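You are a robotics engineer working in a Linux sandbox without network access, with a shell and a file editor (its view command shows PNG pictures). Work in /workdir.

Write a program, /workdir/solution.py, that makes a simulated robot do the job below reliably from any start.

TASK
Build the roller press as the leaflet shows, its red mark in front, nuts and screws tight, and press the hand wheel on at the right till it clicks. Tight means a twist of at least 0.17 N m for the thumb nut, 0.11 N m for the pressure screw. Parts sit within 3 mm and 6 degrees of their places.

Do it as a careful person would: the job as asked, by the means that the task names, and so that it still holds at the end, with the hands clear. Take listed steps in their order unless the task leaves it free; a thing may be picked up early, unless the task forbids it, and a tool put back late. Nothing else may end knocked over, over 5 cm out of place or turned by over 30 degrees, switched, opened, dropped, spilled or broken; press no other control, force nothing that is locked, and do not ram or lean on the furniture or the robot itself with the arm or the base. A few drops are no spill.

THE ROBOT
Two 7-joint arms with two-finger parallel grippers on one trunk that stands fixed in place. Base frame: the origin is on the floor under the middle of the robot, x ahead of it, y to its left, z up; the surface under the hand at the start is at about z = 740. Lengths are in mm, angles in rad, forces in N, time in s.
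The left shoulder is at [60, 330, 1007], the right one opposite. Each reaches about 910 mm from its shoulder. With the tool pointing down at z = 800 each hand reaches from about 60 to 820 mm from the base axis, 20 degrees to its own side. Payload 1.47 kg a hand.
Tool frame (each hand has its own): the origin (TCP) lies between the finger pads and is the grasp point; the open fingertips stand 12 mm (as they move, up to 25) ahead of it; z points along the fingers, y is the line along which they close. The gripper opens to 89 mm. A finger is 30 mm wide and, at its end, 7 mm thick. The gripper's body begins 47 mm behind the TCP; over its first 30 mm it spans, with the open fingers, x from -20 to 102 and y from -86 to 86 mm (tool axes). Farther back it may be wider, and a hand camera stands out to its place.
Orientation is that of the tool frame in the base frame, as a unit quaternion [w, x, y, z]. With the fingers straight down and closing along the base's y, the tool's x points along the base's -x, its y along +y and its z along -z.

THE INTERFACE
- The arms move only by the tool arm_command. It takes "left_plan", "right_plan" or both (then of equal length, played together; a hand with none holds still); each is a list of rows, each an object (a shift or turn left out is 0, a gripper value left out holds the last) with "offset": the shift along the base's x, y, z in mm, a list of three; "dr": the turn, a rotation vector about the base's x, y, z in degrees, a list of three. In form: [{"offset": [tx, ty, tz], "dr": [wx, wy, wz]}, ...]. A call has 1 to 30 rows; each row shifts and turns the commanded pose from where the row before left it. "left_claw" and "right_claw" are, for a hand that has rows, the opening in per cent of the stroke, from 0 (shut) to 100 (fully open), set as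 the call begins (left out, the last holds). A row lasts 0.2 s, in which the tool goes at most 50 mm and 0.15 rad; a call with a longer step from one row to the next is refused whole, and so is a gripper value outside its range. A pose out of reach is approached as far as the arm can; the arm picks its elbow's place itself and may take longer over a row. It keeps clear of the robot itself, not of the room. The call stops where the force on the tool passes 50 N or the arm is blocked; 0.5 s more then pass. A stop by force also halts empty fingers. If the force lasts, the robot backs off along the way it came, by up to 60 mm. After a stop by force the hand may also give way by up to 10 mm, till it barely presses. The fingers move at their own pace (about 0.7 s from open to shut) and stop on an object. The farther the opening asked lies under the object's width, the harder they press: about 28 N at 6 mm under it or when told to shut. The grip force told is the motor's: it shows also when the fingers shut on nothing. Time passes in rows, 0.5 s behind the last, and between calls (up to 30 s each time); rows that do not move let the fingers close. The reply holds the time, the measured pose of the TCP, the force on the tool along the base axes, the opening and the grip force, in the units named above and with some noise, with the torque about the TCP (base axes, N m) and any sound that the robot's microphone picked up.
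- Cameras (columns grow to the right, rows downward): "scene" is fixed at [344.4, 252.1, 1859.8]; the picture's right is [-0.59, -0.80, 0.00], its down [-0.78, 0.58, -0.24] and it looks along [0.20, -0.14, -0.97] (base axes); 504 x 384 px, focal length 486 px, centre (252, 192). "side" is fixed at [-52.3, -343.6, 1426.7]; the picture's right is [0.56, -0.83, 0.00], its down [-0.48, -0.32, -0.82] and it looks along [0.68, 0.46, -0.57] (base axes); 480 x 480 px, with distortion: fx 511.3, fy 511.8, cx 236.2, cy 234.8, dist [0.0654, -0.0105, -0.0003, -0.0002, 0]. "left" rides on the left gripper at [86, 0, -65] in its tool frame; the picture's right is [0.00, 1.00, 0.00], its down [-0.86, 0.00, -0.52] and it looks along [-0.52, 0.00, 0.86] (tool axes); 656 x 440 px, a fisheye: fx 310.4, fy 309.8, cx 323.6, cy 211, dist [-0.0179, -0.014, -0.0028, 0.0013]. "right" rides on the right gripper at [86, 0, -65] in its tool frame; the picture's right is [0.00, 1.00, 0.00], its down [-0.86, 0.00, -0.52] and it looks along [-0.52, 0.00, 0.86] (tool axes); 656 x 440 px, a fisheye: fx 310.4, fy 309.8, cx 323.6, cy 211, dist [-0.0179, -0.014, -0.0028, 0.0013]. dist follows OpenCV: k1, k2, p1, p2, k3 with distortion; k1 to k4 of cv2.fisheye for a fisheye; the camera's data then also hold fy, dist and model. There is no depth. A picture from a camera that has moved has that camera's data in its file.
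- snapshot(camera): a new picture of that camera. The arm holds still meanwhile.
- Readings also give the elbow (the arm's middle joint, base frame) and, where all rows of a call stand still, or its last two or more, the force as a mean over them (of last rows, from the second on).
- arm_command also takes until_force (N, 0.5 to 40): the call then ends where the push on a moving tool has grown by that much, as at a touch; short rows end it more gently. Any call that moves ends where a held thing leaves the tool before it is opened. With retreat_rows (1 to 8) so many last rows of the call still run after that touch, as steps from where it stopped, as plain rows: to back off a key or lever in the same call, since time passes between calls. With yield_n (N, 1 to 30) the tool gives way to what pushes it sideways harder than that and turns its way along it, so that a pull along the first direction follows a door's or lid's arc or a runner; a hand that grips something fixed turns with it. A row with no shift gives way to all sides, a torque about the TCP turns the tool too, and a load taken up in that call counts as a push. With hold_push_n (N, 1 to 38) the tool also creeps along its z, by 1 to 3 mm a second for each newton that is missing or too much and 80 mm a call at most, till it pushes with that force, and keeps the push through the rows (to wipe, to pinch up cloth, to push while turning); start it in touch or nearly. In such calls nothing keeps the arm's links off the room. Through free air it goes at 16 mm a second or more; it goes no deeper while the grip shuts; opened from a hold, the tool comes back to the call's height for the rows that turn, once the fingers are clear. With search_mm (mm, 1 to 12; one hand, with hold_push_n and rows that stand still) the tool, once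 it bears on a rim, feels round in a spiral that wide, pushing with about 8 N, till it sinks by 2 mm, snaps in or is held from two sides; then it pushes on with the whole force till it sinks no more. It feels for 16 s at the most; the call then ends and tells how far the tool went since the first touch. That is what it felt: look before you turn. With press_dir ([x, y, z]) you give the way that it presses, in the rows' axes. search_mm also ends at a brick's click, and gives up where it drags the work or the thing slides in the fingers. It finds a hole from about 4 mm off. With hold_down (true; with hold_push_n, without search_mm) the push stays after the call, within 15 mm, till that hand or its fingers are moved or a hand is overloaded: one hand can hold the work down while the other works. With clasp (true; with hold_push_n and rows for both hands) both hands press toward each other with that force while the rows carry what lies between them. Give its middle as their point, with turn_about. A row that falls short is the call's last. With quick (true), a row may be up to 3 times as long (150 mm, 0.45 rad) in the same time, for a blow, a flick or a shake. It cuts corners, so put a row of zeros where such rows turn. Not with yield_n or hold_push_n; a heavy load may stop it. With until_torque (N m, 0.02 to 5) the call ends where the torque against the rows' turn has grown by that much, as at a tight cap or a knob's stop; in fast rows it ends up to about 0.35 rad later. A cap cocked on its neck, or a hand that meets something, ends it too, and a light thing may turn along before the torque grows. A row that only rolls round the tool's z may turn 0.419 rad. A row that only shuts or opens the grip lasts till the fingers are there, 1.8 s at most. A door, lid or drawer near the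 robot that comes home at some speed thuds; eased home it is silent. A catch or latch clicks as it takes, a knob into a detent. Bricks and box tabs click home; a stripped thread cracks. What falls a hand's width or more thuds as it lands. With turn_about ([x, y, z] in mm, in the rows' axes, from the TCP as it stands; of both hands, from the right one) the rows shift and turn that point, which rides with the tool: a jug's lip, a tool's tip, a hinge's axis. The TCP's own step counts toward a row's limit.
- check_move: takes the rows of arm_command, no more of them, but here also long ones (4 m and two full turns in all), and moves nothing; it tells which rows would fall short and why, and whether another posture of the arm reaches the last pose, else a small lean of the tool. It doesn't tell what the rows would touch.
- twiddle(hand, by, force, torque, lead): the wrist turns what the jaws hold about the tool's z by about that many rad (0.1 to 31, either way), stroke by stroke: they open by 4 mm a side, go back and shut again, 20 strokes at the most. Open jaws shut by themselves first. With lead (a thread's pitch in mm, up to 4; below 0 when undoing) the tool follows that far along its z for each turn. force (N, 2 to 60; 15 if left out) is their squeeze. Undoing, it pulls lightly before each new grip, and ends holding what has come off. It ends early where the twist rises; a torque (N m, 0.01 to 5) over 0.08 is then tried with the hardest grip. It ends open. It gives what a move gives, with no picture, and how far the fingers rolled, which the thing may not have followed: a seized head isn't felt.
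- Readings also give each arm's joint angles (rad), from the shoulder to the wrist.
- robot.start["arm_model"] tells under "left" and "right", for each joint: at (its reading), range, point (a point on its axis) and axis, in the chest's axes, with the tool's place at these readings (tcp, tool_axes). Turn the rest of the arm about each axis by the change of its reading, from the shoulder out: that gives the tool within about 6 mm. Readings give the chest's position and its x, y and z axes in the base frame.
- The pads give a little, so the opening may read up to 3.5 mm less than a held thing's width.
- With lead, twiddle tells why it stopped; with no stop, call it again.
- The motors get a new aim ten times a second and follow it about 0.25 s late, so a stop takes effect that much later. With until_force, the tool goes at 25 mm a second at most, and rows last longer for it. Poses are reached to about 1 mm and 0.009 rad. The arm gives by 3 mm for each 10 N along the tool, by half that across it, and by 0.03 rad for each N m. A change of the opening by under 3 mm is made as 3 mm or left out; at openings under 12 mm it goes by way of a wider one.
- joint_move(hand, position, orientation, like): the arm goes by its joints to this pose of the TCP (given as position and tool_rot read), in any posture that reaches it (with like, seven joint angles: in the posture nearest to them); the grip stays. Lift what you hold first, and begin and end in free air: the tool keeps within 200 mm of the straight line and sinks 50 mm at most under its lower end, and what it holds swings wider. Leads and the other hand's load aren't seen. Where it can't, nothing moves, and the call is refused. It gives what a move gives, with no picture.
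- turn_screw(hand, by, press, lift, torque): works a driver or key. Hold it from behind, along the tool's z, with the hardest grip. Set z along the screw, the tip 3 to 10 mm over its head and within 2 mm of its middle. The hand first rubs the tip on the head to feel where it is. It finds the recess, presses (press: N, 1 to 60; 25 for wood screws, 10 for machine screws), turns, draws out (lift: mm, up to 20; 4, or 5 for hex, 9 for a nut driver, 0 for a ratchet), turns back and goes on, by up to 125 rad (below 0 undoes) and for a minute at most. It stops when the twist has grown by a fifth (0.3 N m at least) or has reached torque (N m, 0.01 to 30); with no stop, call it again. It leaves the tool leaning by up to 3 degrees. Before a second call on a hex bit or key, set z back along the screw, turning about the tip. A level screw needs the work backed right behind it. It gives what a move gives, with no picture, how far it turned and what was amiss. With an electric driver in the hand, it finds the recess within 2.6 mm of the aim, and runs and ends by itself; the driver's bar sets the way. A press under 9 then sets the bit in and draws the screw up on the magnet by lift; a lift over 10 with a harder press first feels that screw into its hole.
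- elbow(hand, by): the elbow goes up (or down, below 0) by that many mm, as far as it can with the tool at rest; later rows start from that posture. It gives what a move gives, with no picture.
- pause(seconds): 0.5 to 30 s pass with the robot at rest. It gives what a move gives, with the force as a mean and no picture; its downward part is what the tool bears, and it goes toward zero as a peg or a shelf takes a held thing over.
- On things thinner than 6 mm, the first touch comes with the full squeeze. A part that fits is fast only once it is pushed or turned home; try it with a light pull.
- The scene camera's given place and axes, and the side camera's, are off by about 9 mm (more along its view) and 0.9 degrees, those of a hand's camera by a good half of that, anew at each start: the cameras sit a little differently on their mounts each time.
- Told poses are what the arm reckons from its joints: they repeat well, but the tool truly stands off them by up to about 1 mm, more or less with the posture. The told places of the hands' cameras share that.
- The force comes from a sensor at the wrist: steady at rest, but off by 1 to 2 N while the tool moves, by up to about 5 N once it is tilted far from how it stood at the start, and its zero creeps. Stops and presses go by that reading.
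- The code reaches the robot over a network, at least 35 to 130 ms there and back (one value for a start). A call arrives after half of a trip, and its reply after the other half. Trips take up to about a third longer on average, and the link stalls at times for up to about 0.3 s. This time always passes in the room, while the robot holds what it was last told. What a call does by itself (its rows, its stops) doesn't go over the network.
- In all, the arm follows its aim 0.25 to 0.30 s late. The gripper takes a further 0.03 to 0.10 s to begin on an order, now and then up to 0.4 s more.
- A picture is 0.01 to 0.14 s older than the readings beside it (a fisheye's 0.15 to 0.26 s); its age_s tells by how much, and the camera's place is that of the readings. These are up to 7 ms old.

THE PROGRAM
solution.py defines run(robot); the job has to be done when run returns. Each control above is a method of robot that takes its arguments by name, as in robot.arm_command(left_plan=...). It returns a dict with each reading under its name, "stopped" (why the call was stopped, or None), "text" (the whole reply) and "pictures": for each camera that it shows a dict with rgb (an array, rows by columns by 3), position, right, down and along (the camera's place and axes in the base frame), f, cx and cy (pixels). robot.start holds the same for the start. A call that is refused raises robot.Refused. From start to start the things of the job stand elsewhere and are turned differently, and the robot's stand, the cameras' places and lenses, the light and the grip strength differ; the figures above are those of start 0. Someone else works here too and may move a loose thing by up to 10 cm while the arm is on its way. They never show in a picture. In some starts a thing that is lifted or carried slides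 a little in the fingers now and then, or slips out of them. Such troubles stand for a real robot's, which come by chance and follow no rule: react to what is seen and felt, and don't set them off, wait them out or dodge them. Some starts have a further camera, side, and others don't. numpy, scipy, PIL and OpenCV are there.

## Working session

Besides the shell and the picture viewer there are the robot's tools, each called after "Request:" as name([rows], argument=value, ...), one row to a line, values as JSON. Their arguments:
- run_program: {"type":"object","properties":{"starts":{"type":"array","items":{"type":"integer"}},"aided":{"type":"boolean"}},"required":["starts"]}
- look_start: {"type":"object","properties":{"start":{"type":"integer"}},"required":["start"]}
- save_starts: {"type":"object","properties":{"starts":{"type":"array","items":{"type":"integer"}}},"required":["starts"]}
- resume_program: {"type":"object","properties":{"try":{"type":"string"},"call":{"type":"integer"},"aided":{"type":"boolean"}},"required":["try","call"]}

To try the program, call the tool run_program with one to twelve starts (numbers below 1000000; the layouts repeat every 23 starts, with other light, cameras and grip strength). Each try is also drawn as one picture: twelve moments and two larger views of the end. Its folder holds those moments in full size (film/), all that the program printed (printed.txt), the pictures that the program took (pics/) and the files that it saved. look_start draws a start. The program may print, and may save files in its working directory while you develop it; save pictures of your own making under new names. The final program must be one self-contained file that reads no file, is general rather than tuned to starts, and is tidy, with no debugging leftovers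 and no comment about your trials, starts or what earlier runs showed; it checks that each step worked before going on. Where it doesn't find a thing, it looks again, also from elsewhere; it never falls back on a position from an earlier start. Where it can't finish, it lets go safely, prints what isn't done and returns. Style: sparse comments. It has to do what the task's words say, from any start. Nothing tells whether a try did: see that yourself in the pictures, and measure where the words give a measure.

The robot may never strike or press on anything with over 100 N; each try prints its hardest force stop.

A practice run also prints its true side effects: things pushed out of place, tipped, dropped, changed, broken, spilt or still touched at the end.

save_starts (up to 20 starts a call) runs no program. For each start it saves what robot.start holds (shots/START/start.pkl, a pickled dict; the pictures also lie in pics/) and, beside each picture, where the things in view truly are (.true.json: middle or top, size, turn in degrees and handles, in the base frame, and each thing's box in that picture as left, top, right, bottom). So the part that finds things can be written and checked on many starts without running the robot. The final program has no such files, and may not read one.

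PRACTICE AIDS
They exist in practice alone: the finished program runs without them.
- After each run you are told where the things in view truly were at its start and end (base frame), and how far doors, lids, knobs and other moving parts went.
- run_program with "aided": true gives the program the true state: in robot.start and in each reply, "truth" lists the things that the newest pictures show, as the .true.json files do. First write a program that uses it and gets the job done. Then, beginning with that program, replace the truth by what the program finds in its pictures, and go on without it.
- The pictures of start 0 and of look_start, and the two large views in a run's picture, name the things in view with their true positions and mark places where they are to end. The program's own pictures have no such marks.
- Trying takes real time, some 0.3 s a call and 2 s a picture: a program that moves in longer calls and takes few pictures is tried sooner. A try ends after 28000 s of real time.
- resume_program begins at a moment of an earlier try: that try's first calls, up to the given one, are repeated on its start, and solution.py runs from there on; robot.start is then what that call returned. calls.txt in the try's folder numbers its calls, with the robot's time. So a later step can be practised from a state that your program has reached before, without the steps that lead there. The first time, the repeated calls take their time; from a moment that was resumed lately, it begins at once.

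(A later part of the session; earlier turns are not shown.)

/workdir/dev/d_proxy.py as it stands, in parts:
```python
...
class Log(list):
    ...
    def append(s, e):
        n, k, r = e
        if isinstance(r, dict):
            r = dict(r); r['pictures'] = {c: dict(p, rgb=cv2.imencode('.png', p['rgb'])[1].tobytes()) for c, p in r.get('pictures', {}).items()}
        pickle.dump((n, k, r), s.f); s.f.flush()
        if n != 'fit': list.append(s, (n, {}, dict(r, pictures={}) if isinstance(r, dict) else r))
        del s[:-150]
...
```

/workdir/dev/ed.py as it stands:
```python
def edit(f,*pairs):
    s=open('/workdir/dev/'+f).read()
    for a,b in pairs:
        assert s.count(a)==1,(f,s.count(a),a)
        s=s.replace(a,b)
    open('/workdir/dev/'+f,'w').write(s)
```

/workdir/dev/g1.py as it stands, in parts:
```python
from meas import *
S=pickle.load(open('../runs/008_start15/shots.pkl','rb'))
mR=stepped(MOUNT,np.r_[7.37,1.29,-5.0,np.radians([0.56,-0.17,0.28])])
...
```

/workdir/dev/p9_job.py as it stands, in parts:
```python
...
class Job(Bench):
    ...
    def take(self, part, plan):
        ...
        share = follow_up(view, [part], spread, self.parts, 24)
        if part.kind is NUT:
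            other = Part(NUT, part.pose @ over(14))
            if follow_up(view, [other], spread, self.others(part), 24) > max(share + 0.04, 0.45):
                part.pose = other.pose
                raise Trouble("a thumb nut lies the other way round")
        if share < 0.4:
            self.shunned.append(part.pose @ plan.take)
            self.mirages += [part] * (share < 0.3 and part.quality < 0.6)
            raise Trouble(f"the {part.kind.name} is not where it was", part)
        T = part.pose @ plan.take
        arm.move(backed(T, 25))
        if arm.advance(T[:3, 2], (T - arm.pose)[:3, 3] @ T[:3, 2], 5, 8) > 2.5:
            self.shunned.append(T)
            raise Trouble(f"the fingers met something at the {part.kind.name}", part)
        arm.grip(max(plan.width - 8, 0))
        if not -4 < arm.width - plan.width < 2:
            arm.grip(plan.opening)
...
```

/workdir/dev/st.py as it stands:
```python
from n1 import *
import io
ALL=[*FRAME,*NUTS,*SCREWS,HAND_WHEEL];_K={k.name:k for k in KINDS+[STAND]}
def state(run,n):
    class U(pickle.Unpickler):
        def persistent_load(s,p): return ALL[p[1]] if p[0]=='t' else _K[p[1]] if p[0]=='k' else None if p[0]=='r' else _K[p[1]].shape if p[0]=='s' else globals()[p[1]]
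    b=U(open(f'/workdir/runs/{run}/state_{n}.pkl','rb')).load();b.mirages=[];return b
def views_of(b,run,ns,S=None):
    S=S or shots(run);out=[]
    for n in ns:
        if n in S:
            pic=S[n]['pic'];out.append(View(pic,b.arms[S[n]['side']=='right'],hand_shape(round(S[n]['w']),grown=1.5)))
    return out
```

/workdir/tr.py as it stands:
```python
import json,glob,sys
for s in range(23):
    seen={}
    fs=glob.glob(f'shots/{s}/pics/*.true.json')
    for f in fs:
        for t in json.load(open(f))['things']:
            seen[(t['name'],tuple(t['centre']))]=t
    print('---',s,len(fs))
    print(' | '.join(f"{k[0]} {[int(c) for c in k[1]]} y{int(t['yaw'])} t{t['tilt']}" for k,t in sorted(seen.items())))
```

```bash
cd /workdir/dev; cat p6_find.py; cat d_proxy.py d_run.py n1.py n10.py
```

```text
# ---------------------------------------------------------------- finding things

GRID = np.stack(np.meshgrid(np.arange(250, 1100, 4.0), np.arange(-700, 900, 4.0), indexing="ij"), -1)


def on_level(view, uv, z):
    rays = view.rays(uv)
    return view.eye + rays * ((z - view.eye[2]) / np.minimum(rays[..., 2:], -0.05))


def from_above(view, image, z):
    """An image laid out on the level z over GRID; nan where the view does not show it well."""
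    P = np.dstack([GRID, np.full(GRID.shape[:2], z)])
    uv = view.project(P)
    free = view.sample(uv, view.fingers) == 0
    good = view.inside(uv) & free & (np.linalg.norm(P - view.eye, axis=2) < 1.5 * (view.eye[2] - z) + 30)
    values = view.sample(uv, image)
    values[~good] = np.nan
    return values


def find_board(views):
    """Learns the colours of board and table in each camera. Gives the board's frame and its half sides."""
    votes, seen = np.zeros(GRID.shape[:2]), np.zeros(GRID.shape[:2])
    for arm in {v.arm for v in views}:
        maps = np.array([from_above(v, v.tint, BOARD) for v in views if v.arm is arm])
        tints = maps[np.isfinite(maps[..., 0])]
        warm = tints[(abs(tints[:, 0] - 0.18) < 0.18) & (abs(tints[:, 1] + 0.42) < 0.25)]
        arm.wood = np.median(warm[warm[:, 2] > np.percentile(warm[:, 2], 30)], 0)
        off = tints - arm.wood
        arm.table = np.median(tints[np.all(abs(off - [-0.23, 0.25, -0.4]) < [0.07, 0.12, 0.4], 1)], 0)
        votes += np.all(abs(maps - arm.wood) < [0.08, 0.16, 0.7], -1).sum(0)
        seen += np.isfinite(maps[..., 0]).sum(0)
    wood = ndimage.binary_opening(votes > 0.4 * seen + 0.01, iterations=2)
    labels, _ = ndimage.label(ndimage.binary_dilation(wood, iterations=5))
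    cells = GRID[wood & (labels == np.bincount(labels[wood]).argmax())]
    (x, y), sides, degrees = cv2.minAreaRect(cells.astype(np.float32))
    yaw = wrap(degrees, 90)
    return flat(x, y, BOARD, yaw), np.array(sides)[::1 if abs(wrap(degrees - yaw, 180)) < 45 else -1] / 2


def colour_share(views, part, others):
    hits = total = 0
    for view in views:
        if view.faces(part):
            v, u = np.nonzero(view.silhouette(part.shape, part.pose))
            uv = np.c_[u, v][::max(1, len(u) // 150)]
            points = view.eye + view.rays(uv) * (dist(view.eye, part.centre) - 0.3 * part.shape.radius)
            u, v = uv[view.clear(points, [o for o in others if o is not part])].T
            hits, total = hits + view.coloured(part.kind)[v, u].sum(), total + len(u)
    return hits / max(total, 1)


def settle(part, views, others, reaches=(4, 3, 2, 2)):
    """Refines a resting part's pose, as lying flat unless the pictures tell otherwise, and rates it."""
    share, _ = fit(views, [part], LEVEL, others, reaches)
    if len([v for v in views if v.faces(part)]) > 1 and share > 0.2:
        free = Part(part.kind, part.pose)
        free_share, _ = fit(views, [free], LOOSE, [o for o in others if o is not part], (8, 6, 4, 3, 2, 2))
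        if free_share > share + 0.08:
            share, part.pose, part.level = free_share, free.pose, False
    part.quality = share * min(1, 0.2 + 1.3 * colour_share(views, part, others))
    return part


def lying(kind, rest, spot, yaw, level=BOARD):
    return flat(*spot, level, yaw) @ shift(*-apply(rest, kind.shape.centre)[:2]) @ rest


def guesses(kind, view, spot, reach, keep, level=BOARD):
    """The best fitting ways for a part to lie near a spot."""
    found = []
    for rest in kind.rests:
        tried = []
        for yaw in np.arange(0, kind.period(rest), 7.5 if kind.shape.radius > 40 else 15):
            part = Part(kind, lying(kind, rest, spot, yaw, level))
            if not view.inside(view.project(part.centre), -30):
                continue
            score, by = view.best_shift(part, int(reach * view.data["f"] / dist(view.eye, part.centre)) + 2)
            part.pose = moved(part.pose, on_level(view, view.project(part.centre) + by, part.centre[2]) - part.centre)
            tried.append((score, part))
        scores = np.array([t[0] for t in tried])
        found += [t for t, s, a, b in zip(tried, scores, np.roll(scores, 1), np.roll(scores, -1)) if s >= max(a, b)]
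    found.sort(key=lambda t: -t[0])
    return [part for score, part in found[:keep] if score > max(0.25, 0.65 * found[0][0])]


def overlap(a, b):
    return dist(a.centre, b.centre) < a.shape.radius + b.shape.radius and min(
        p.shape.depth(apply(inv(p.pose) @ q.pose, np.vstack([q.shape.skin, q.shape.core]))).min()
        for p, q in ((a, b), (b, a))) < -2


def clearest(views, point, radius, others):
    ring = ring_points(point, 2, radius, radius / 2)[0]
    return max(views, key=lambda v: v.clear(ring, others).mean() * (v.eye[2] - point[2]) / dist(v.eye, point) ** 1.5)


def levelled(part):
    """The part laid flat on the board, or on rails, in the way that is nearest to how it lies."""
    rest = min(part.kind.rests, key=lambda R: angle(nearest_up(part, R), Z) + abs(BOARD + apply(R, part.shape.centre)[2] - part.centre[2]))
    up = nearest_up(part, rest)
    R = turn(np.cross(up, Z), angle(up, Z)) @ part.pose
    return pose([*part.centre[:2], BOARD + apply(rest, part.shape.centre)[2]], R) @ shift(*-part.shape.centre)


def nearest_up(part, rest):
    """Where the direction points now that is up when the part lies in that way."""
    kind = part.kind
    if kind.round_axis is None:
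        return max(((part.pose @ twin)[:3, :3] @ rest[2, :3] for twin in kind.twins), key=lambda up: up[2])
    axis, rise = part.pose[:3, kind.round_axis], rest[2, kind.round_axis]
    across = unit(Z - axis * axis[2]) * np.sqrt(max(1 - rise ** 2, 0))
    return max((across + rise * (part.pose @ twin)[:3, kind.round_axis] for twin in kind.twins), key=lambda up: up[2])


def hunt(kind, count, views, known, area, alone=False, level=BOARD):
    """Finds up to count further parts of a kind in an area of GRID. alone: each is fitted in its clearest view only."""
    if count < 1:
        return []
    z = level + apply(kind.rests[0], kind.shape.centre)[2] * (0.2 if kind is BASE else 1)
    maps = [from_above(v, v.coloured(kind) * (v.strange(known) ** 2 if level > BOARD else np.where(v.covered(known), np.nan, 1)), z)
            for v in views]
    evidence = np.nansum(maps, 0) / (np.isfinite(maps).sum(0) + 0.7)
    near, wide = (ndimage.gaussian_filter(evidence, kind.shape.radius / a) for a in (12, 4))
    evidence = (near - 0.8 * wide) * area
    reach, found, pool = 10 + 0.35 * kind.shape.radius, [], []
    for _ in range(count + 5):
        if evidence.max() < 0.03:
            break
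        spot = GRID.reshape(-1, 2)[evidence.argmax()]
        evidence[np.linalg.norm(GRID - spot, axis=2) < reach] = 0
        view = clearest(views, np.r_[spot, z], kind.shape.radius, known)
        for part in guesses(kind, view, spot, reach, 8 if kind is BEARING else 4, level):
            fit([view], [part], LEVEL, known, (7, 5, 3))
            pool.append(settle(part, [view] if alone else views, known + found))
        best = max(pool, key=lambda p: p.quality, default=None)
        if best and best.quality > kind.sure and not any(overlap(best, p) for p in known + found):
            found.append(best)
            cells = np.linalg.norm(GRID - best.centre[:2], axis=2) < kind.shape.radius + 20
            evidence[cells] *= best.shape.depth(apply(inv(best.pose), np.insert(GRID[cells], 2, z, 1))) > 12
        pool = [p for p in pool if not any(overlap(p, o) for o in known + found)]
        if len(found) == count:
            return found
    for part in sorted(pool, key=lambda p: -p.quality):
        if len(found) < count and part.quality > 0.6 * kind.sure and not any(overlap(part, p) for p in found):
            found.append(part)
    return found


def find_stands(screws, views, known):
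    """The little stands of the screws: under those that stand, and near those that lie."""
    stands = []
    for screw in screws:
        if screw.pose[2, 2] > 0.9:
            stands.append(Part(STAND, shift(*screw.pose[:2, 3], BOARD)))
            continue
        found = []
        for spot in screw.centre[:2] + list(itertools.product(range(-60, 61, 20), repeat=2)):
            view = clearest(views, np.r_[spot, BOARD + 10], 9, known)
            for stand in guesses(STAND, view, spot, 12, 1):
                share, _ = fit(views, [stand], LEVEL, known, (4, 3, 2, 2))
                if share > 0.35 and not any(overlap(stand, p) for p in known if p is not screw):
                    found.append((share, stand))
        stands += [max(found, key=lambda f: f[0])[1]] if found else []
    return stands


def follow_up(view, parts, spread, others, reach):
    """Fits parts that may lie up to about reach pixels from where they are expected."""
    first = [p.pose for p in parts]
    share, _ = fit([view], parts, spread, others)
    if share < 0.6:
        trials = [Part(p.kind, T) for p, T in zip(parts, first)]
        centre = trials[0].centre
        by = on_level(view, view.project(centre) + view.best_shift(trials[0], reach)[1], centre[2]) - centre
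        for trial in trials:
            trial.pose = moved(trial.pose, by)
        other_share, _ = fit([view], trials, spread, [o for o in others if o not in parts])
        if other_share > share + 0.05:
            share = other_share
            for part, trial in zip(parts, trials):
                part.pose = trial.pose
    return share


def within(frame, half, margin=0):
    """The cells of GRID in a rectangle."""
    return np.all(abs((GRID - frame[:2, 3]) @ frame[:2, :2]) < np.add(half, margin), -1)


def face_mark(base, views):
    """Turns the base's frame so that its mark lies on the red."""
    mark = np.array([(-85, y, 14) for y in range(-18, 19, 6)])

    def redness(T):
        P = apply(T, mark)
        return sum((v.sample(v.project(P), v.coloured(BRIDGE)) * v.clear(P)).sum() for v in views)

    base.pose = max(base.pose, base.pose @ HALF_TURN, key=redness)


import pickle, time, traceback, base64, zlib
np.set_printoptions(precision=2, suppress=True, linewidth=170)
class Log(list):
    def __init__(s): s.f = open('log.pkl', 'wb')
    def append(s, e):
        n, k, r = e
        if isinstance(r, dict):
            r = dict(r); r['pictures'] = {c: dict(p, rgb=cv2.imencode('.png', p['rgb'])[1].tobytes()) for c, p in r.get('pictures', {}).items()}
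        pickle.dump((n, k, r), s.f); s.f.flush()
        if n != 'fit': list.append(s, (n, {}, dict(r, pictures={}) if isinstance(r, dict) else r))
        del s[:-150]
class Proxy:
    def __init__(s, robot, n=0):
        s.r = robot; s.start = robot.start; s.Refused = robot.Refused; s.log = Log(); s.log.append(('start', {}, robot.start)); s.n = n
    def __getattr__(s, name):
        f = getattr(s.r, name)
        def g(**k):
            k = {a: b for a, b in k.items() if b is not None}
            try: r = f(**k)
            except s.Refused as e:
                s.n += 1; s.log.append((name, k, repr(e))); raise
            s.n += 1; s.log.append((name, k, r)); return r
        return g
    def save(s): s.log.f.close()


import io, sys
_KINDS = {k.name: k for k in KINDS + [STAND]}
ALL = [*FRAME, *NUTS, *SCREWS, HAND_WHEEL]
class _P(pickle.Pickler):
    def persistent_id(s, o):
        if isinstance(o, Kind): return ('k', o.name)
        if isinstance(o, Proxy): return ('r', '')
        if isinstance(o, Step): return ('t', ALL.index(o))
        if isinstance(o, Shape):
            for k in _KINDS.values():
                if k.shape is o: return ('s', k.name)
        if isinstance(o, type) and globals().get(o.__name__) is o and o.__module__ == Bench.__module__: return ('c', o.__name__)
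def dump_state(b):
    for a in b.arms: a.kinematics_ = None
    f = io.BytesIO(); _P(f).dump(b); return f.getvalue()
def load_state(data, R):
    class U(pickle.Unpickler):
        def persistent_load(s, p): return ALL[p[1]] if p[0] == 't' else _KINDS[p[1]] if p[0] == 'k' else R if p[0] == 'r' else _KINDS[p[1]].shape if p[0] == 's' else globals()[p[1]]
    return U(io.BytesIO(data)).load()
_fit = fit
FITS = []
def fit(views, parts, spread, others=(), *a, **k):
    before = parts[0].pose; r = _fit(views, parts, spread, others, *a, **k)
    who = sys._getframe(1).f_code.co_name
    if who not in ('hunt', 'settle', 'find_stands', '<lambda>') and PROXY:
        p = parts[0]; axes = k.get('axes', SAME)[:3, :3]
        PROXY[0].log.append(('fit', dict(who=who, kind=p.kind.name, share=r[0], count=r[1], d=np.r_[(p.centre - apply(before, p.shape.centre)) @ axes, np.degrees(rotvec(p.pose, before)) @ axes],
            mount=views[0].arm.mount, tool=views[0].tool, parts=[(q.kind.name, q.pose) for q in {*parts, *others}], at=p.centre), None))
    return r
PROXY = []
def mark(b, name):
    R = PROXY[0]; open('state_%d.pkl' % R.n, 'wb').write(dump_state(b)); R.log.append(('mark', dict(name=name, n=R.n), None))
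def run(robot):
    R = Proxy(robot, CALL); PROXY[:] = [R]; t = time.time()
    try:
        b = load_state(zlib.decompress(base64.b64decode(STATE)), R) if STATE else Job(R)
        if not hasattr(b, 'mirages'): b.mirages = []; b.done += b.done > 9
        script(b, R)
    except Exception:
        print(traceback.format_exc()[-420:])
        try: mark(b, 'error')
        except Exception: pass
    finally:
        R.save(); print('real', round(time.time() - t), 'cpu', round(time.process_time()), 'MB', __import__('resource').getrusage(0).ru_maxrss // 1024)
_print = print
def print(*a, **k):
    _print('@%d' % (PROXY[0].n if PROXY else 0), *a, **k)
from dv import *
# crops round nut in given snapshots
def shots(run):
    L=load(run);marks=[(i,k['n']) for i,(nm,k,r) in enumerate(L) if nm=='mark']
    n=marks[0][1]-sum(nm not in('mark','fit','start') for nm,k,r in L[:marks[0][0]]) if marks else 0
    out={};last={}
    for nm,k,r in L[1:]:
        if nm not in('mark','fit'): n+=1
        if nm=='snapshot': pn=n;out[n]=dict(pic=r['pictures'][k['camera']],w=last.get(k['camera']+'_width',89),side=k['camera'],fits=[],truth=r.get('truth'))
        elif isinstance(r,dict): last=r
        elif nm=='fit' and out: out[pn]['fits'].append(k)
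    return out
def view(s,k=None):
    k=k or s['fits'][0]
    class a: mount=k['mount']
    v=View(s['pic'],a,hand_shape(round(s['w']),grown=1.5));v.tool=k['tool'];return v
if __name__=='__main__':
    ims=[];S={}
    for a in sys.argv[1:]:
        run,n=a.split(':');S[run]=S.get(run) or shots(run);s=S[run][int(n)]
        k=[f for f in s['fits'] if 'nut' in f['kind']][0];v=view(s,k)
        c=v.project(k['at']);z=5
        im=cv2.resize(cv2.getRectSubPix(v.rgb,(76,76),(float(c[0]),float(c[1]))),None,fx=z,fy=z,interpolation=cv2.INTER_CUBIC)
        im=(255*(im/255)**.7).astype('u1');cv2.putText(im,a[4:],(4,22),0,.7,(0,255,255),2);ims.append(im)
    sheet(ims,4)
from st import *
ims=[]
for a in sys.argv[1:]:
    run,n,kn=a.split(':');b=state(run,int(n));S=shots(run);ns=sorted(x for x in S if x<=int(n))[-3:]
    V=views_of(b,run,ns,S);P=[p for p in b.parts if p.kind.name.startswith(kn) and p.seat is None]
    print(run,[(p.centre.round(),p.level,round(float(p.quality),2),p.pose[2,:3].round(2)) for p in P])
    p=min(P,key=lambda p:p.quality)
    for v in V: ims.append(overlay(v,b.parts,2.2,(p.centre,500,380)))
sheet(ims,3)
```

```bash
cd /workdir/dev; cat p3_vision.py; ls ../runs | tail -15
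```

```text
# ---------------------------------------------------------------- pictures and model fitting

MOUNT = pose([86.4, 0, -64.9], np.array([[0, 1, 0], unit([-0.856, 0, -0.517]), unit([-0.517, 0, 0.856])]).T)
LEVEL, LOOSE = (6, 6, 0.1, 0.05, 0.05, 8), (6, 6, 4, 6, 6, 8)


class View:
    """One picture of a hand's camera."""

    def __init__(self, picture, arm, gripper):
        self.data, self.rgb, self.arm, self.gripper = picture, picture["rgb"], arm, gripper
        u, _, vt = np.linalg.svd(np.array([picture["right"], picture["down"], picture["along"]]).T)
        self.tool = self.told = pose(picture["position"], u @ vt) @ inv(MOUNT)
        self.smooth = cv2.GaussianBlur(self.rgb.astype(np.float32), (0, 0), 0.7)
        self.colours, self.edges = {}, {}

    @property
    def camera(self):
        return self.tool @ self.arm.mount

    @property
    def eye(self):
        return self.camera[:3, 3]

    def pixels(self, Q):
        p, r = self.data, np.hypot(Q[..., 0], Q[..., 1]) + 1e-9
        t = np.minimum(np.arctan2(r, Q[..., 2]), 1.4)
        return Q[..., :2] * (t * self.stretch(t) / r)[..., None] * [p["f"], p["fy"]] + [p["cx"], p["cy"]]

    def stretch(self, t):
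        k, t2 = self.data["dist"], t * t
        return 1 + t2 * (k[0] + t2 * (k[1] + t2 * (k[2] + t2 * k[3])))

    def project(self, P):
        return self.pixels(apply(inv(self.camera), P))

    def rays(self, uv):
        p = self.data
        q = (uv - [p["cx"], p["cy"]]) / [p["f"], p["fy"]]
        t = r = np.linalg.norm(q, axis=-1, keepdims=True) + 1e-9
        for _ in range(8):
            t = r / self.stretch(t)
        return np.concatenate([q / r * np.sin(t), np.cos(t)], -1) @ self.camera[:3, :3].T

    def inside(self, uv, margin=4):
        h, w = self.rgb.shape[:2]
        u, v = uv[..., 0], uv[..., 1]
        return (np.minimum(np.minimum(u, w - 1 - u), np.minimum(v, h - 1 - v)) > margin) & (
            np.hypot(u - self.data["cx"], v - self.data["cy"]) < 318 - margin)

    def faces(self, part):
        return dist(self.eye, part.centre) < 470 and self.inside(self.project(part.centre), -part.shape.radius)

    def sample(self, uv, image=None):
        image = self.smooth if image is None else image
        grid = np.asarray(uv, np.float32).reshape(-1, 2)
        n = len(grid)
        grid = np.vstack([grid, np.zeros((-n % 1024 + 1024, 2), np.float32)]).reshape(-1, 1024, 2)
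        values = cv2.remap(image, grid, None, cv2.INTER_LINEAR, borderMode=cv2.BORDER_REPLICATE)
        return values.reshape(-1, *image.shape[2:])[:n].reshape(*uv.shape[:-1], *image.shape[2:])

    def clear(self, P, others=()):
        """Which points lie in the picture with neither the fingers nor other parts before them."""
        seen = self.inside(self.project(P))
        for shape, T in [(p.shape, p.pose) for p in others] + [(self.gripper, self.tool)]:
            if seen.any():
                back = inv(T)
                seen[seen] = ~shape.hides(apply(back, self.eye), apply(back, P[seen]))
        return seen

    def outline(self, shape, T, others=()):
        """The visible edge points of a shape: in its own frame, in pixels, and their normals in the picture."""
        local, tangent = shape.outline(apply(inv(T), self.eye))
        seen = self.clear(apply(T, local), others)
        local, tangent = local[seen], tangent[seen]
        uv = self.project(apply(T, local))
        d = self.project(apply(T, local + 0.1 * tangent)) - uv
        length = np.linalg.norm(d, axis=1)
        keep = length > 0.3 * np.median(length) if len(d) else np.zeros(0, bool)
        return local[keep], uv[keep], unit(d[keep])[:, ::-1] * [1, -1]

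    def edges_near(self, uv, normal, reach):
        """For each point, how far along its normal the most telling edge lies, and that edge's weight."""
        s = np.arange(-reach - 1.5, reach + 1.6, 0.5)
        along = normal[:, ::-1] * [1, -1]
        line = uv[:, None] + s[:, None] * normal[:, None]
        left, middle, right = (self.sample(line + k * along[:, None]) for k in (-1, 0, 1))
        profile = (left + middle + right) / 3
        across = np.linalg.norm(profile[:, 2:] - profile[:, :-2], axis=2)
        lengthwise = np.linalg.norm(right - left, axis=2)[:, 1:-1] / 2
        strength = across / (np.linalg.norm(profile[:, 1:-1], axis=2) * 0.02 + 1.6)
        a, b, c = across[:, :-2], across[:, 1:-1], across[:, 2:]
        weight = np.clip(strength[:, 1:-1] - 0.7, 0, None)
        weight = weight / (weight + 1.5) * ((b >= a) & (b > c) & (b > 1.6 * lengthwise[:, 1:-1]))
        offset = s[2:-2] + 0.25 * np.clip((a - c) / np.minimum(a - 2 * b + c, -1e-6), -1, 1)
        best = np.argmax(weight * np.exp(-0.5 * (offset / (0.6 * reach)) ** 2), 1)
        rows = np.arange(len(uv))
        return offset[rows, best], weight[rows, best]

    def tint(self):
        """Logarithms of red and of blue over green, and of green."""
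        r, g, b = np.log(self.smooth + 4).transpose(2, 0, 1)
        return np.dstack([r - g, b - g, g])

    def silhouette(self, shape, T):
        mask = np.zeros(self.rgb.shape[:2], np.uint8)
        for hull in np.split((16 * self.project(apply(T, shape.skin))).astype(np.int32), shape.cuts):
            cv2.fillConvexPoly(mask, cv2.convexHull(hull), 1, shift=4)
        return mask

    def fingers(self):
        return self.silhouette(self.gripper, self.tool)

    def covered(self, parts):
        mask = np.zeros_like(self.fingers)
        for part in parts:
            if self.inside(self.project(part.centre), -part.shape.radius):
                mask |= self.silhouette(part.shape, part.pose)
        return cv2.dilate(mask, np.ones((5, 5))) > 0

    def coloured(self, kind):
        """How well each pixel has one of the kind's colours, told against that of the board, and not the table's."""
        if kind not in self.colours:
            def near(middle, spread):
                off = (self.tint - np.float32(middle)) / np.float32(spread)
                return np.exp(-np.einsum("ijk,ijk->ij", off, off) ** 2 / 16)
            best = np.max([near(self.arm.wood + c[:3], c[3:]) for c in kind.colours], 0)
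            self.colours = {kind: best * (1 - near(self.arm.table, [0.03, 0.05, 0.35]))}
        return self.colours[kind]

    def strange(self, parts):
        """How far each pixel lacks the colours of the known parts that are seen there."""
        lack = np.ones(self.rgb.shape[:2], np.float32)
        for kind in {p.kind for p in parts}:
            lack *= 1 - self.coloured(kind) * self.covered([p for p in parts if p.kind is kind])
        return lack

    def ridges(self, blur):
        """Edges as vectors at twice their direction's angle."""
        if blur not in self.edges:
            gx, gy = (cv2.Sobel(self.smooth, cv2.CV_32F, *order) / 8 for order in ((1, 0), (0, 1)))
            field = np.dstack([np.sum(gx * gx - gy * gy, 2), np.sum(2 * gx * gy, 2)])
            floor = (np.linalg.norm(self.smooth, axis=2) * 0.02 + 1.6) ** 2
            field /= (np.linalg.norm(field, axis=2) + 4 * floor)[..., None]
            self.edges = {blur: cv2.GaussianBlur(field, (0, 0), blur) * min(1 + 0.5 * blur, 2.5)}
        return self.edges[blur]

    def best_shift(self, part, reach):
        """How well, by colour and edges, the part's image fits when shifted by up to reach pixels, and that shift."""
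        _, uv, normal = self.outline(part.shape, part.pose)
        body = self.silhouette(part.shape, part.pose)
        if len(uv) < 10 or not body.any():
            return 0.0, np.zeros(2)
        x, y, w, h = cv2.boundingRect(body)
        blur = int(np.clip(max(w, h) / 35, 1, 4))
        pad = 3 + blur
        body = np.pad(body[y:y + h, x:x + w], pad)
        band = cv2.dilate(body, np.ones((2 * pad + 1,) * 2, np.uint8)) - body
        kernel = np.zeros((*body.shape, 3), np.float32)
        kernel[..., 0] = 0.6 * body / body.sum() - 0.3 * band / band.sum()
        u, v = np.clip(np.round(uv).astype(int) - [x - pad, y - pad], 0, np.array(body.shape[::-1]) - 1).T
        np.add.at(kernel[..., 1:], (v, u), np.c_[normal[:, 0] ** 2 - normal[:, 1] ** 2, 2 * normal.prod(1)] / len(uv))
        move = np.float32([[1, 0, pad + reach - x], [0, 1, pad + reach - y]])
        size = (body.shape[1] + 2 * reach, body.shape[0] + 2 * reach)
        window = np.dstack([cv2.warpAffine(a, move, size, flags=cv2.INTER_NEAREST) for a in (self.coloured(part.kind), self.ridges(blur))])
        window, kernel = (cv2.resize(a, None, fx=1 / blur, fy=1 / blur, interpolation=cv2.INTER_AREA) for a in (window, kernel))
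        _, score, _, at = cv2.minMaxLoc(cv2.matchTemplate(window, kernel, cv2.TM_CCORR))
        return score * blur ** 2, np.array(at, float) * blur - reach


class Match:
    """The edge points of a part paired with the edges found near them in one view, in the frame T that it moves with."""

    def __init__(self, view, part, others, T):
        self.view, self.part = view, part
        local, _, self.normal = view.outline(part.shape, part.pose, [o for o in others if o is not part])
        self.local = apply(inv(T) @ part.pose, local)

    def seek(self, T, reach):
        uv = self.view.project(apply(T, self.local))
        self.offset, self.weight = self.view.edges_near(uv, self.normal, reach)
        self.target = uv + self.offset[:, None] * self.normal
        return self

    def rows(self, T, scale):
        """Weighted misses in pixels, and their rates for a step of the frame and for one of the camera."""
        camera = self.view.camera
        P = apply(T, self.local)
        Q = apply(inv(camera), P)
        uv = self.view.pixels(Q)
        miss = np.sum((self.target - uv) * self.normal, 1)
        g = np.stack([np.sum((self.view.pixels(Q + 0.01 * e) - uv) * self.normal, 1) for e in np.eye(3)], 1) * 100
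        w = 0.5 * np.sqrt(self.weight) * np.clip(1 - (miss / scale) ** 2, 0, None)
        g = g @ camera[:3, :3].T * w[:, None]
        return miss * w, np.c_[g, np.cross(P - T[:3, 3], g)], -np.c_[g, np.cross(P - camera[:3, 3], g)]

    def agreeing(self):
        return float(np.sum(np.minimum(1, 2.5 * self.weight) * np.exp(-0.5 * (self.offset / 0.9) ** 2)))


def matches_of(views, parts, others, T=None):
    found = [Match(v, p, others, p.pose if T is None else T) for v in views for p in parts if v.faces(p)]
    return [m for m in found if len(m.local) > 5]


def both(R):
    return np.kron(np.eye(2), R[:3, :3])


def prior_rows(T, expected, spread, axes=SAME):
    W = np.diag(1 / np.r_[spread[:3], np.radians(spread[3:])]) @ both(axes).T
    return W @ np.r_[expected[:3, 3] - T[:3, 3], rotvec(expected, T)], W


def agreement(views, parts, others=()):
    """The share of the parts' visible edges that the pictures show, and how many edge points are visible."""
    found = [m.seek(m.part.pose, 2) for m in matches_of(views, parts, [*parts, *others])]
    count = sum(len(m.local) for m in found)
    return sum(m.agreeing() for m in found) / max(count, 1), count


def fit(views, parts, spread, others=(), reaches=(6, 4, 3, 2, 2), axes=SAME, expected=None):
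    """Moves parts as one until their edges lie on those of the pictures, and gives their agreement.
    spread: how far (mm, degrees; about axes) the first part's middle may lie from where it is expected."""
    middle = shift(*parts[0].shape.centre)
    T = parts[0].pose @ middle
    expected, links = T if expected is None else expected @ middle, [inv(T) @ p.pose for p in parts]
    for i, reach in enumerate(reaches):
        if i % 2 == 0:
            found = matches_of(views, parts, [*parts, *others], T)
        for m in found:
            m.seek(T, reach)
        for scale in (2.0, 1.2, 0.9):
            rows = [m.rows(T, scale * reach) for m in found] + [prior_rows(T, expected, spread, axes)]
            r, J = np.concatenate([r[0] for r in rows]), np.vstack([r[1] for r in rows])
            T = stepped(T, np.linalg.solve(J.T @ J, J.T @ r))
        for p, link in zip(parts, links):
            p.pose = T @ link
    return agreement(views, parts, others)


def adjust(views, parts, reaches):
    """Fits the cameras' mounts and the places of resting parts to all views together. A reach of None pairs whole outlines."""
    arms = list({v.arm: None for v in views})
    blocks = {thing: np.arange(6 * i, 6 * i + 6) for i, thing in enumerate([*parts, *views, *arms])}
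    first = {p: p.pose for p in parts}
    for reach in reaches:
        found = [m.seek(m.part.pose, reach or 2) for m in matches_of(views, parts, parts)]
        if not reach:
            for m in found:
                score, by = m.view.best_shift(m.part, 32)
                m.target = m.view.project(apply(m.part.pose, m.local)) + by
                m.weight = np.full(len(m.local), max(score - 0.4, 0))
        for scale in (2.0, 1.2, 0.9) if reach else (60, 40, 20, 12, 8):
            H, g = np.zeros((6 * len(blocks),) * 2), np.zeros(6 * len(blocks))
            terms = [([p], *prior_rows(p.pose, first[p], (20, 20, 0.2, 0.2, 0.2, 10) if p.level else LOOSE)) for p in parts]
            terms += [([v], *prior_rows(v.tool, v.told, (0.4, 0.4, 0.4, 0.06, 0.06, 0.06))) for v in views]
            terms += [([a], *prior_rows(a.mount, MOUNT, (4, 4, 9, 0.5, 0.5, 0.5), MOUNT)) for a in arms]
            for m in found:
                v = m.view
                r, of_part, of_camera = m.rows(m.part.pose, scale * (reach or 1))
                of_tool = of_camera + np.c_[np.zeros((len(r), 3)), np.cross(v.eye - v.tool[:3, 3], of_camera[:, :3])]
                terms.append(([m.part, v, v.arm], r, np.c_[of_part, of_tool, of_camera @ both(v.tool)]))
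            for things, r, J in terms:
                at = np.concatenate([blocks[t] for t in things])
                H[np.ix_(at, at)] += J.T @ J
                g[at] += J.T @ r
            step = np.linalg.solve(H, g)
            for things, name in ((parts, "pose"), (views, "tool"), (arms, "mount")):
                for t in things:
                    setattr(t, name, stepped(getattr(t, name), step[blocks[t]]))
037_start2
037_start3
037_start4
037_start7
038_start4
039_start0
039_start12
039_start15
039_start17
039_start18
039_start19
039_start5
039_start6
039_start8
039_start9
```

```bash
cd /workdir/dev; export OMP_NUM_THREADS=1; cp -r /workdir/dev/p[1-9]_*.py bak37/../old/ 2>/dev/null; mkdir -p bak39; cp p[1-9]_*.py bak39/
python - <<'E'
from ed import edit
edit('p9_job.py',("""            self.mirages += [part] * (share < 0.3 and part.quality < 0.6)
""","""            if share < 0.3 and part.quality < 0.6:
                self.mirages.append(part)
"""))
E
timeout 500 python n10.py 039_start0:97:cheek 039_start6:224:runner 039_start18:548:thumb; cat dv.py | head -30
```

```text
039_start0 [(array([670., 311., 792.]), True, 0.81, array([0., 0., 1.])), (array([636., 166., 769.]), True, 0.84, array([-0.,  1., -0.]))]
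039_start6 [(array([644., -72., 754.]), True, 0.56, array([-0., -0.,  1.]))]
039_start18 [(array([550.,  32., 757.]), True, 0.58, array([-0.,  1., -0.]))]
import pickle,json,os,sys,time,glob
from PIL import Image
def src(*names):
    for f in names: exec(compile(open('/workdir/dev/'+f+'.py').read(),f+'.py','exec'),globals())
src(*sorted(os.path.basename(f)[:-3] for f in glob.glob('/workdir/dev/p[0-9]_*.py')))
np.set_printoptions(precision=2,suppress=True,linewidth=170)
def load(run,pics=True):
    f=open((glob.glob(f'/workdir/runs/{run}/log.pkl')+glob.glob(f'/workdir/runs/{run}*/log.pkl'))[0],'rb');L=[]
    try:
        while 1: L.append(pickle.load(f))
    except (EOFError,pickle.UnpicklingError): pass
    if isinstance(L[0],list): L=L[0]
    for n,k,r in L:
        if isinstance(r,dict) and pics:
            for p in r['pictures'].values(): p['rgb']=cv2.imdecode(np.frombuffer(p['rgb'],'u1'),1)
    return L
def sheet(ims,cols,name='a'):
    h=max(i.shape[0] for i in ims);w=max(i.shape[1] for i in ims)
    ims=[np.pad(i,((0,h-i.shape[0]),(0,w-i.shape[1]),(0,0))) for i in ims];ims+=[ims[0]*0]*(-len(ims)%cols)
    Image.fromarray(np.vstack([np.hstack(ims[i:i+cols]) for i in range(0,len(ims),cols)])).save(f'/workdir/{name}.png')
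def overlay(v,parts,z=1,crop=None,gamma=.75):
    im=cv2.resize(v.rgb,None,fx=z,fy=z,interpolation=cv2.INTER_CUBIC)
    im=(255*(im/255)**gamma).astype('u1')
    for p in parts:
        _,uv,_=v.outline(p.shape,p.pose,[o for o in parts if o is not p])
        for u in uv: cv2.circle(im,tuple(int(16*((c+.5)*z-.5)) for c in u),6 if z<2 else 11,(255,0,255),-1,cv2.LINE_AA,4)
    if crop is not None:
        c=(v.project(np.array(crop[0],float))*z).astype(int);w,h=crop[1:]
        im=cv2.getRectSubPix(im,(w,h),(float(c[0]),float(c[1])))
    return im
```

View /workdir/a.png

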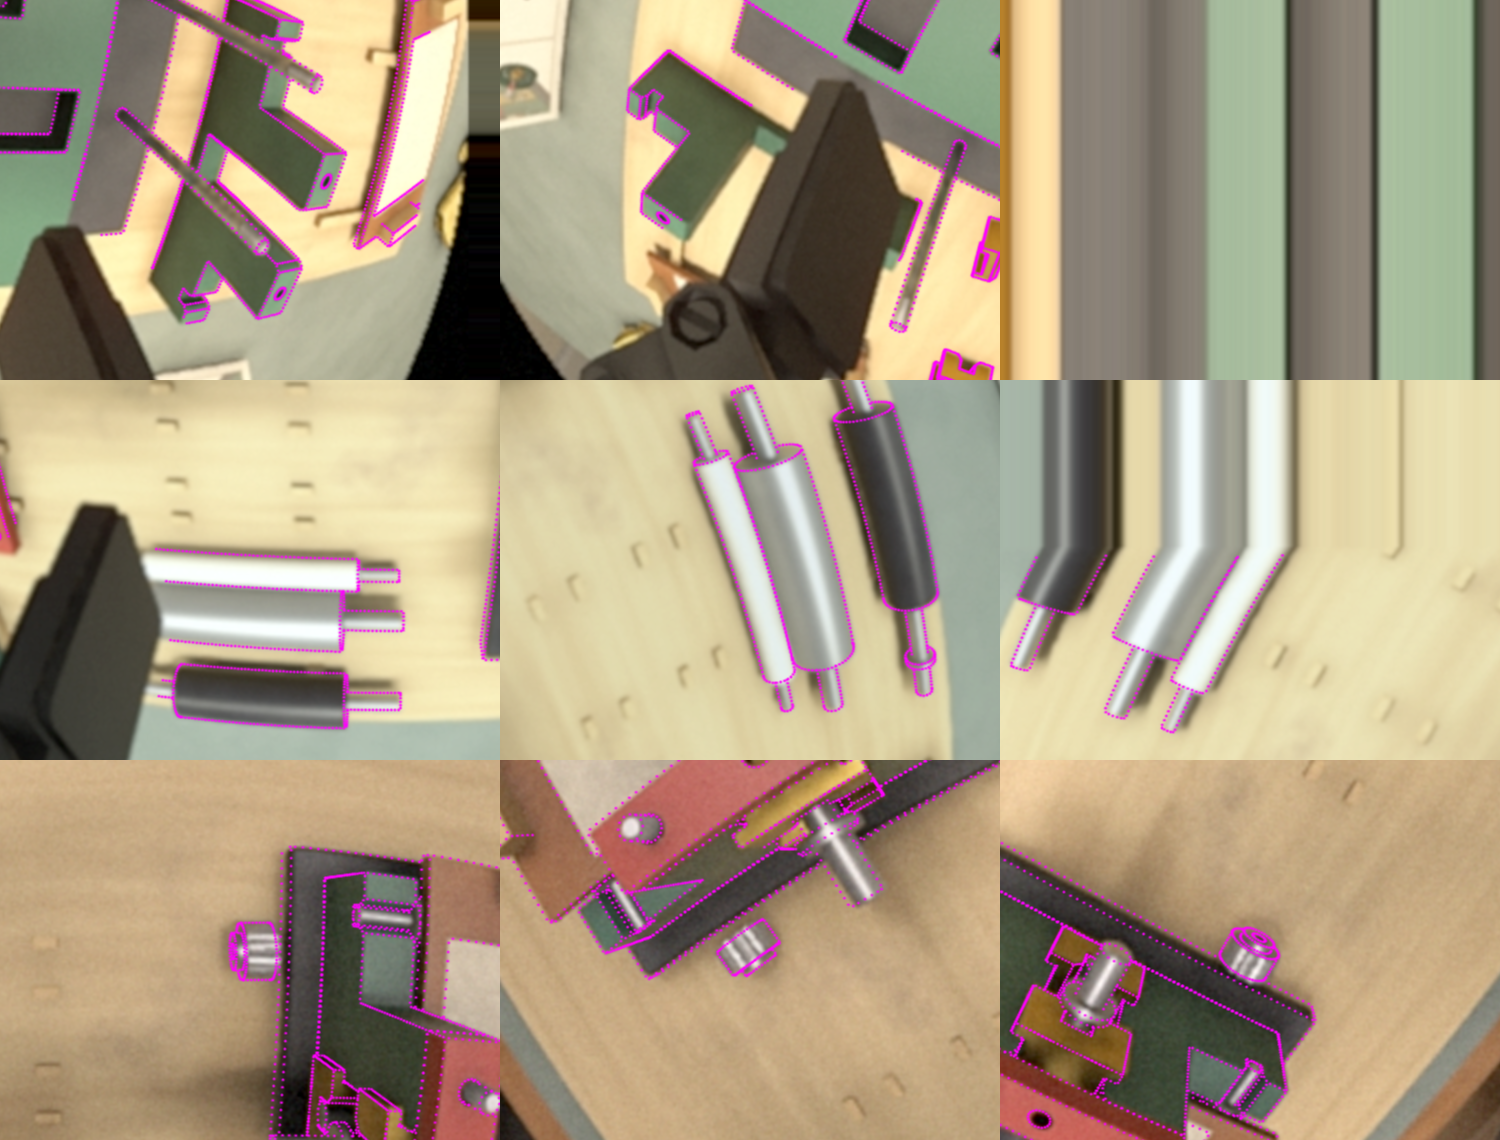

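```bash
cd /workdir/dev; export OMP_NUM_THREADS=1; python tr.py 039_start15 696 712 | cut -c1-260; echo; python tr.py 039_start12 500 520 | cut -c1-300; ls ../runs/039_start15/*.pkl ../runs/039_start12/*.pkl | tr '\n' ' ' | sed 's#../runs/##g'
```

```text
696 l twidd by=31.0 lead=1 torque=0.2 force=30 | 622.3 100.0 912.7 w41.5 F 2 1 1 M -0.22 0.27 -0.02 fingers rolled: 18.675 strokes: 7
697 l twidd by=31.0 lead=1 torque=0.2 force=30 | 622.4 100.2 910.4 w41.5 F 2 1 1 M -0.20 0.27 -0.03 fingers rolled: 15.708 strokes: 6
698 l twidd by=31.0 lead=1 torque=0.2 force=30 | 621.7 100.5 910.6 w41.2 F 2 1 1 M -0.18 0.29 -0.03 fingers rolled: 3.316 strokes: 4 stopped: the twist at the wrist rose to the torque asked for
699 l 5  | 621.6 100.8 941.0 w41.5 F 2 1 1 M -0.18 0.22 -0.03
     find_press base 0.66/1690 0.53 -0.30 -0.40 0.02 -0.00 0.53
     inspect pressure screw 0.86/103 0.29 0.05 0.40 0.01 0.07 -0.00
== 30 fit a pressure screw @ 700
701 l 15  | 400.0 480.4 1019.9 w41.5 F 2 1 1 M -0.21 0.25 -0.03
702 r 15 claw=46.2 | 586.3 -374.2 840.7 w41.5 F 0 0 1 M -0.06 -0.11 0.02 right hand out of reach, approached as far as the arm can: row 14 (row 14: the arm is stretched; short by 25.0 mm and 0.0 rad)
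703 r joint  | 577.0 -373.4 861.9 w41.5 F 0 -0 1 M -0.03 -0.14 -0.01
704 r 3  | 586.0 -373.8 837.4 w41.5 F 0 0 1 M -0.05 -0.07 0.00 right hand out of reach, approached as far as the arm can: row 2 (row 2: the arm is stretched; short by 23.0 mm and 0.0 rad)
705 r 4  | 586.1 -373.8 837.7 w41.5 F 1 -0 1 M -0.02 -0.10 -0.03
706 l 4  | 400.7 479.8 1019.6 w41.5 F 2 1 1 M -0.22 0.25 -0.03
707 r 2  | 573.6 -372.3 866.5 w41.5 F 0 -0 0
708 r 23 claw=100.0 | 583.1 -398.1 926.5 w88.7 F 0 0 1 M -0.06 0.02 0.00
710 r 24 claw=100.0 | 565.8 -355.8 924.6 w88.7 F 1 -0 1 M 0.04 0.10 0.00
712 r 24 claw=100.0 | 610.4 -363.5 924.8 w88.7 F 1 -0 1

500 l 30 claw=40.1 | 506.1 -96.1 814.0 w35.6 F 2 2 0 M -0.27 0.24 -0.01
501 l 2 claw=40.1 | 505.7 -96.5 814.1 w35.6 F 2 2 0 M -0.24 0.28 -0.01
     follow_up thumb nut 0.76/112 2.00 1.08 -0.00 -0.00 0.00 -0.00
503 l 1  | 506.7 -95.7 807.3 w35.6 F 2 2 0 M -0.25 0.34 -0.01 left hand out of reach, approached as far as the arm can: row 1 (row 1: joint 1 at its end (1 is at the shoulder); short by 8.0 mm and 0.0 rad)
504 l 7 until_f=8 | 507.2 -95.9 773.9 w35.6 F 2 2 0 M -0.25 0.32 0.00
505 l 1 claw=15.3 | 507.2 -95.7 774.5 w22.0 F 2 2 0 M -0.25 0.34 0.01
506 l 4  | 506.7 -96.1 799.7 w22.0 F 2 1 -0 M -0.23 0.30 0.00
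507 l 20  | 508.3 -94.3 835.3 w22.0 F 2 2 0 M -0.25 0.39 0.00 left hand out of reach, approached as far as the arm can: row 2 (row 2: joint 1 at its end (1 is at the shoulder); short by 12.0 mm and 0.0 rad)
508 joint_move {} Refused('it found no way there; nothing moved')
509 l 4  | 508.1 -94.6 835.3 w22.0 F 2 2 -0 M -0.24 0.34 -0.01
510 l 7  | 508.1 -95.8 812.1 w22.0 F 2 2 -0 M -0.26 0.30 0.01 left hand out of reach, approached as far as the arm can: row 4 (row 4: joint 1 at its end (1 is at the shoulder); short by 8.0 mm and 0.0 rad)
511 joint_move {} Refused('it found no way there; nothing moved')
512 l 4  | 508.4 -95.6 812.4 w22.0 F 2 2 -0 M -0.27 0.31 0.01
513 l 6  | 508.6 -95.9 808.8 w22.0 F 2 2 -0 M -0.25 0.29 0.00 left hand out of reach, approached as far as the arm can: row 3 (row 3: joint 1 at its end (1 is at the shoulder); short by 5.0 mm and 0.0 rad)
514 joint_move {} Refused('it found no way there; nothing moved')
515 l 4  | 508.6 -95.9 808.9 w22.0 F 2 2 -0 M -0.25 0.29 0.00
516 l 6  | 508.3 -96.0 806.4 w22.0 F 2 2 -0 M -0.27 0.31 0.00
     find_held thumb nut 0.87/72 -0.49 0.08 -0.12 0.12 0.22 -0.00
518 l 2  | 507.0 -97.1 790.6 w22.0 F 2 2 0 M -0.24 0.33 0.00
519 l 1  | 507.0 -97.1 790.7 w22.0 F 2 2 0 M -0.23 0.31 0.00
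520 l 1  | 505.9 -97.0 789.6 w22.0 F 2 2 -0 M -0.24 0.33 0.00
039_start12/log.pkl 039_start12/state_0.pkl 039_start12/state_147.pkl 039_start12/state_187.pkl 039_start12/state_209.pkl 039_start12/state_232.pkl 039_start12/state_24.pkl 039_start12/state_254.pkl 039_start12/state_279.pkl 039_start12/state_319.pkl 039_start12/state_339.pkl 039_start12/state_379.pkl 039_start12/state_380.pkl 039_start12/state_400.pkl 039_start12/state_419.pkl 039_start12/state_442.pkl 039_start12/state_476.pkl 039_start12/state_497.pkl 039_start12/state_556.pkl 039_start12/state_569.pkl 039_start12/state_607.pkl 039_start12/state_619.pkl 039_start12/state_641.pkl 039_start12/state_653.pkl 039_start12/state_675.pkl 039_start12/state_688.pkl 039_start12/state_718.pkl 039_start12/state_748.pkl 039_start12/state_778.pkl 039_start12/state_810.pkl 039_start12/state_830.pkl 039_start12/state_843.pkl 039_start12/state_863.pkl 039_start12/state_876.pkl 039_start12/state_883.pkl 039_start12/state_893.pkl 039_start12/state_914.pkl 039_start12/state_951.pkl 039_start12/state_958.pkl 039_start15/log.pkl 039_start15/state_0.pkl 039_start15/state_102.pkl 039_start15/state_124.pkl 039_start15/state_144.pkl 039_start15/state_166.pkl 039_start15/state_189.pkl 039_start15/state_210.pkl 039_start15/state_211.pkl 039_start15/state_24.pkl 039_start15/state_247.pkl 039_start15/state_265.pkl 039_start15/state_284.pkl 039_start15/state_306.pkl 039_start15/state_327.pkl 039_start15/state_348.pkl 039_start15/state_361.pkl 039_start15/state_380.pkl 039_start15/state_394.pkl 039_start15/state_417.pkl 039_start15/state_428.pkl 039_start15/state_467.pkl 039_start15/state_480.pkl 039_start15/state_510.pkl 039_start15/state_538.pkl 039_start15/state_616.pkl 039_start15/state_63.pkl 039_start15/state_647.pkl 039_start15/state_686.pkl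 039_start15/state_700.pkl 039_start15/state_795.pkl 039_start15/state_83.pkl 
```

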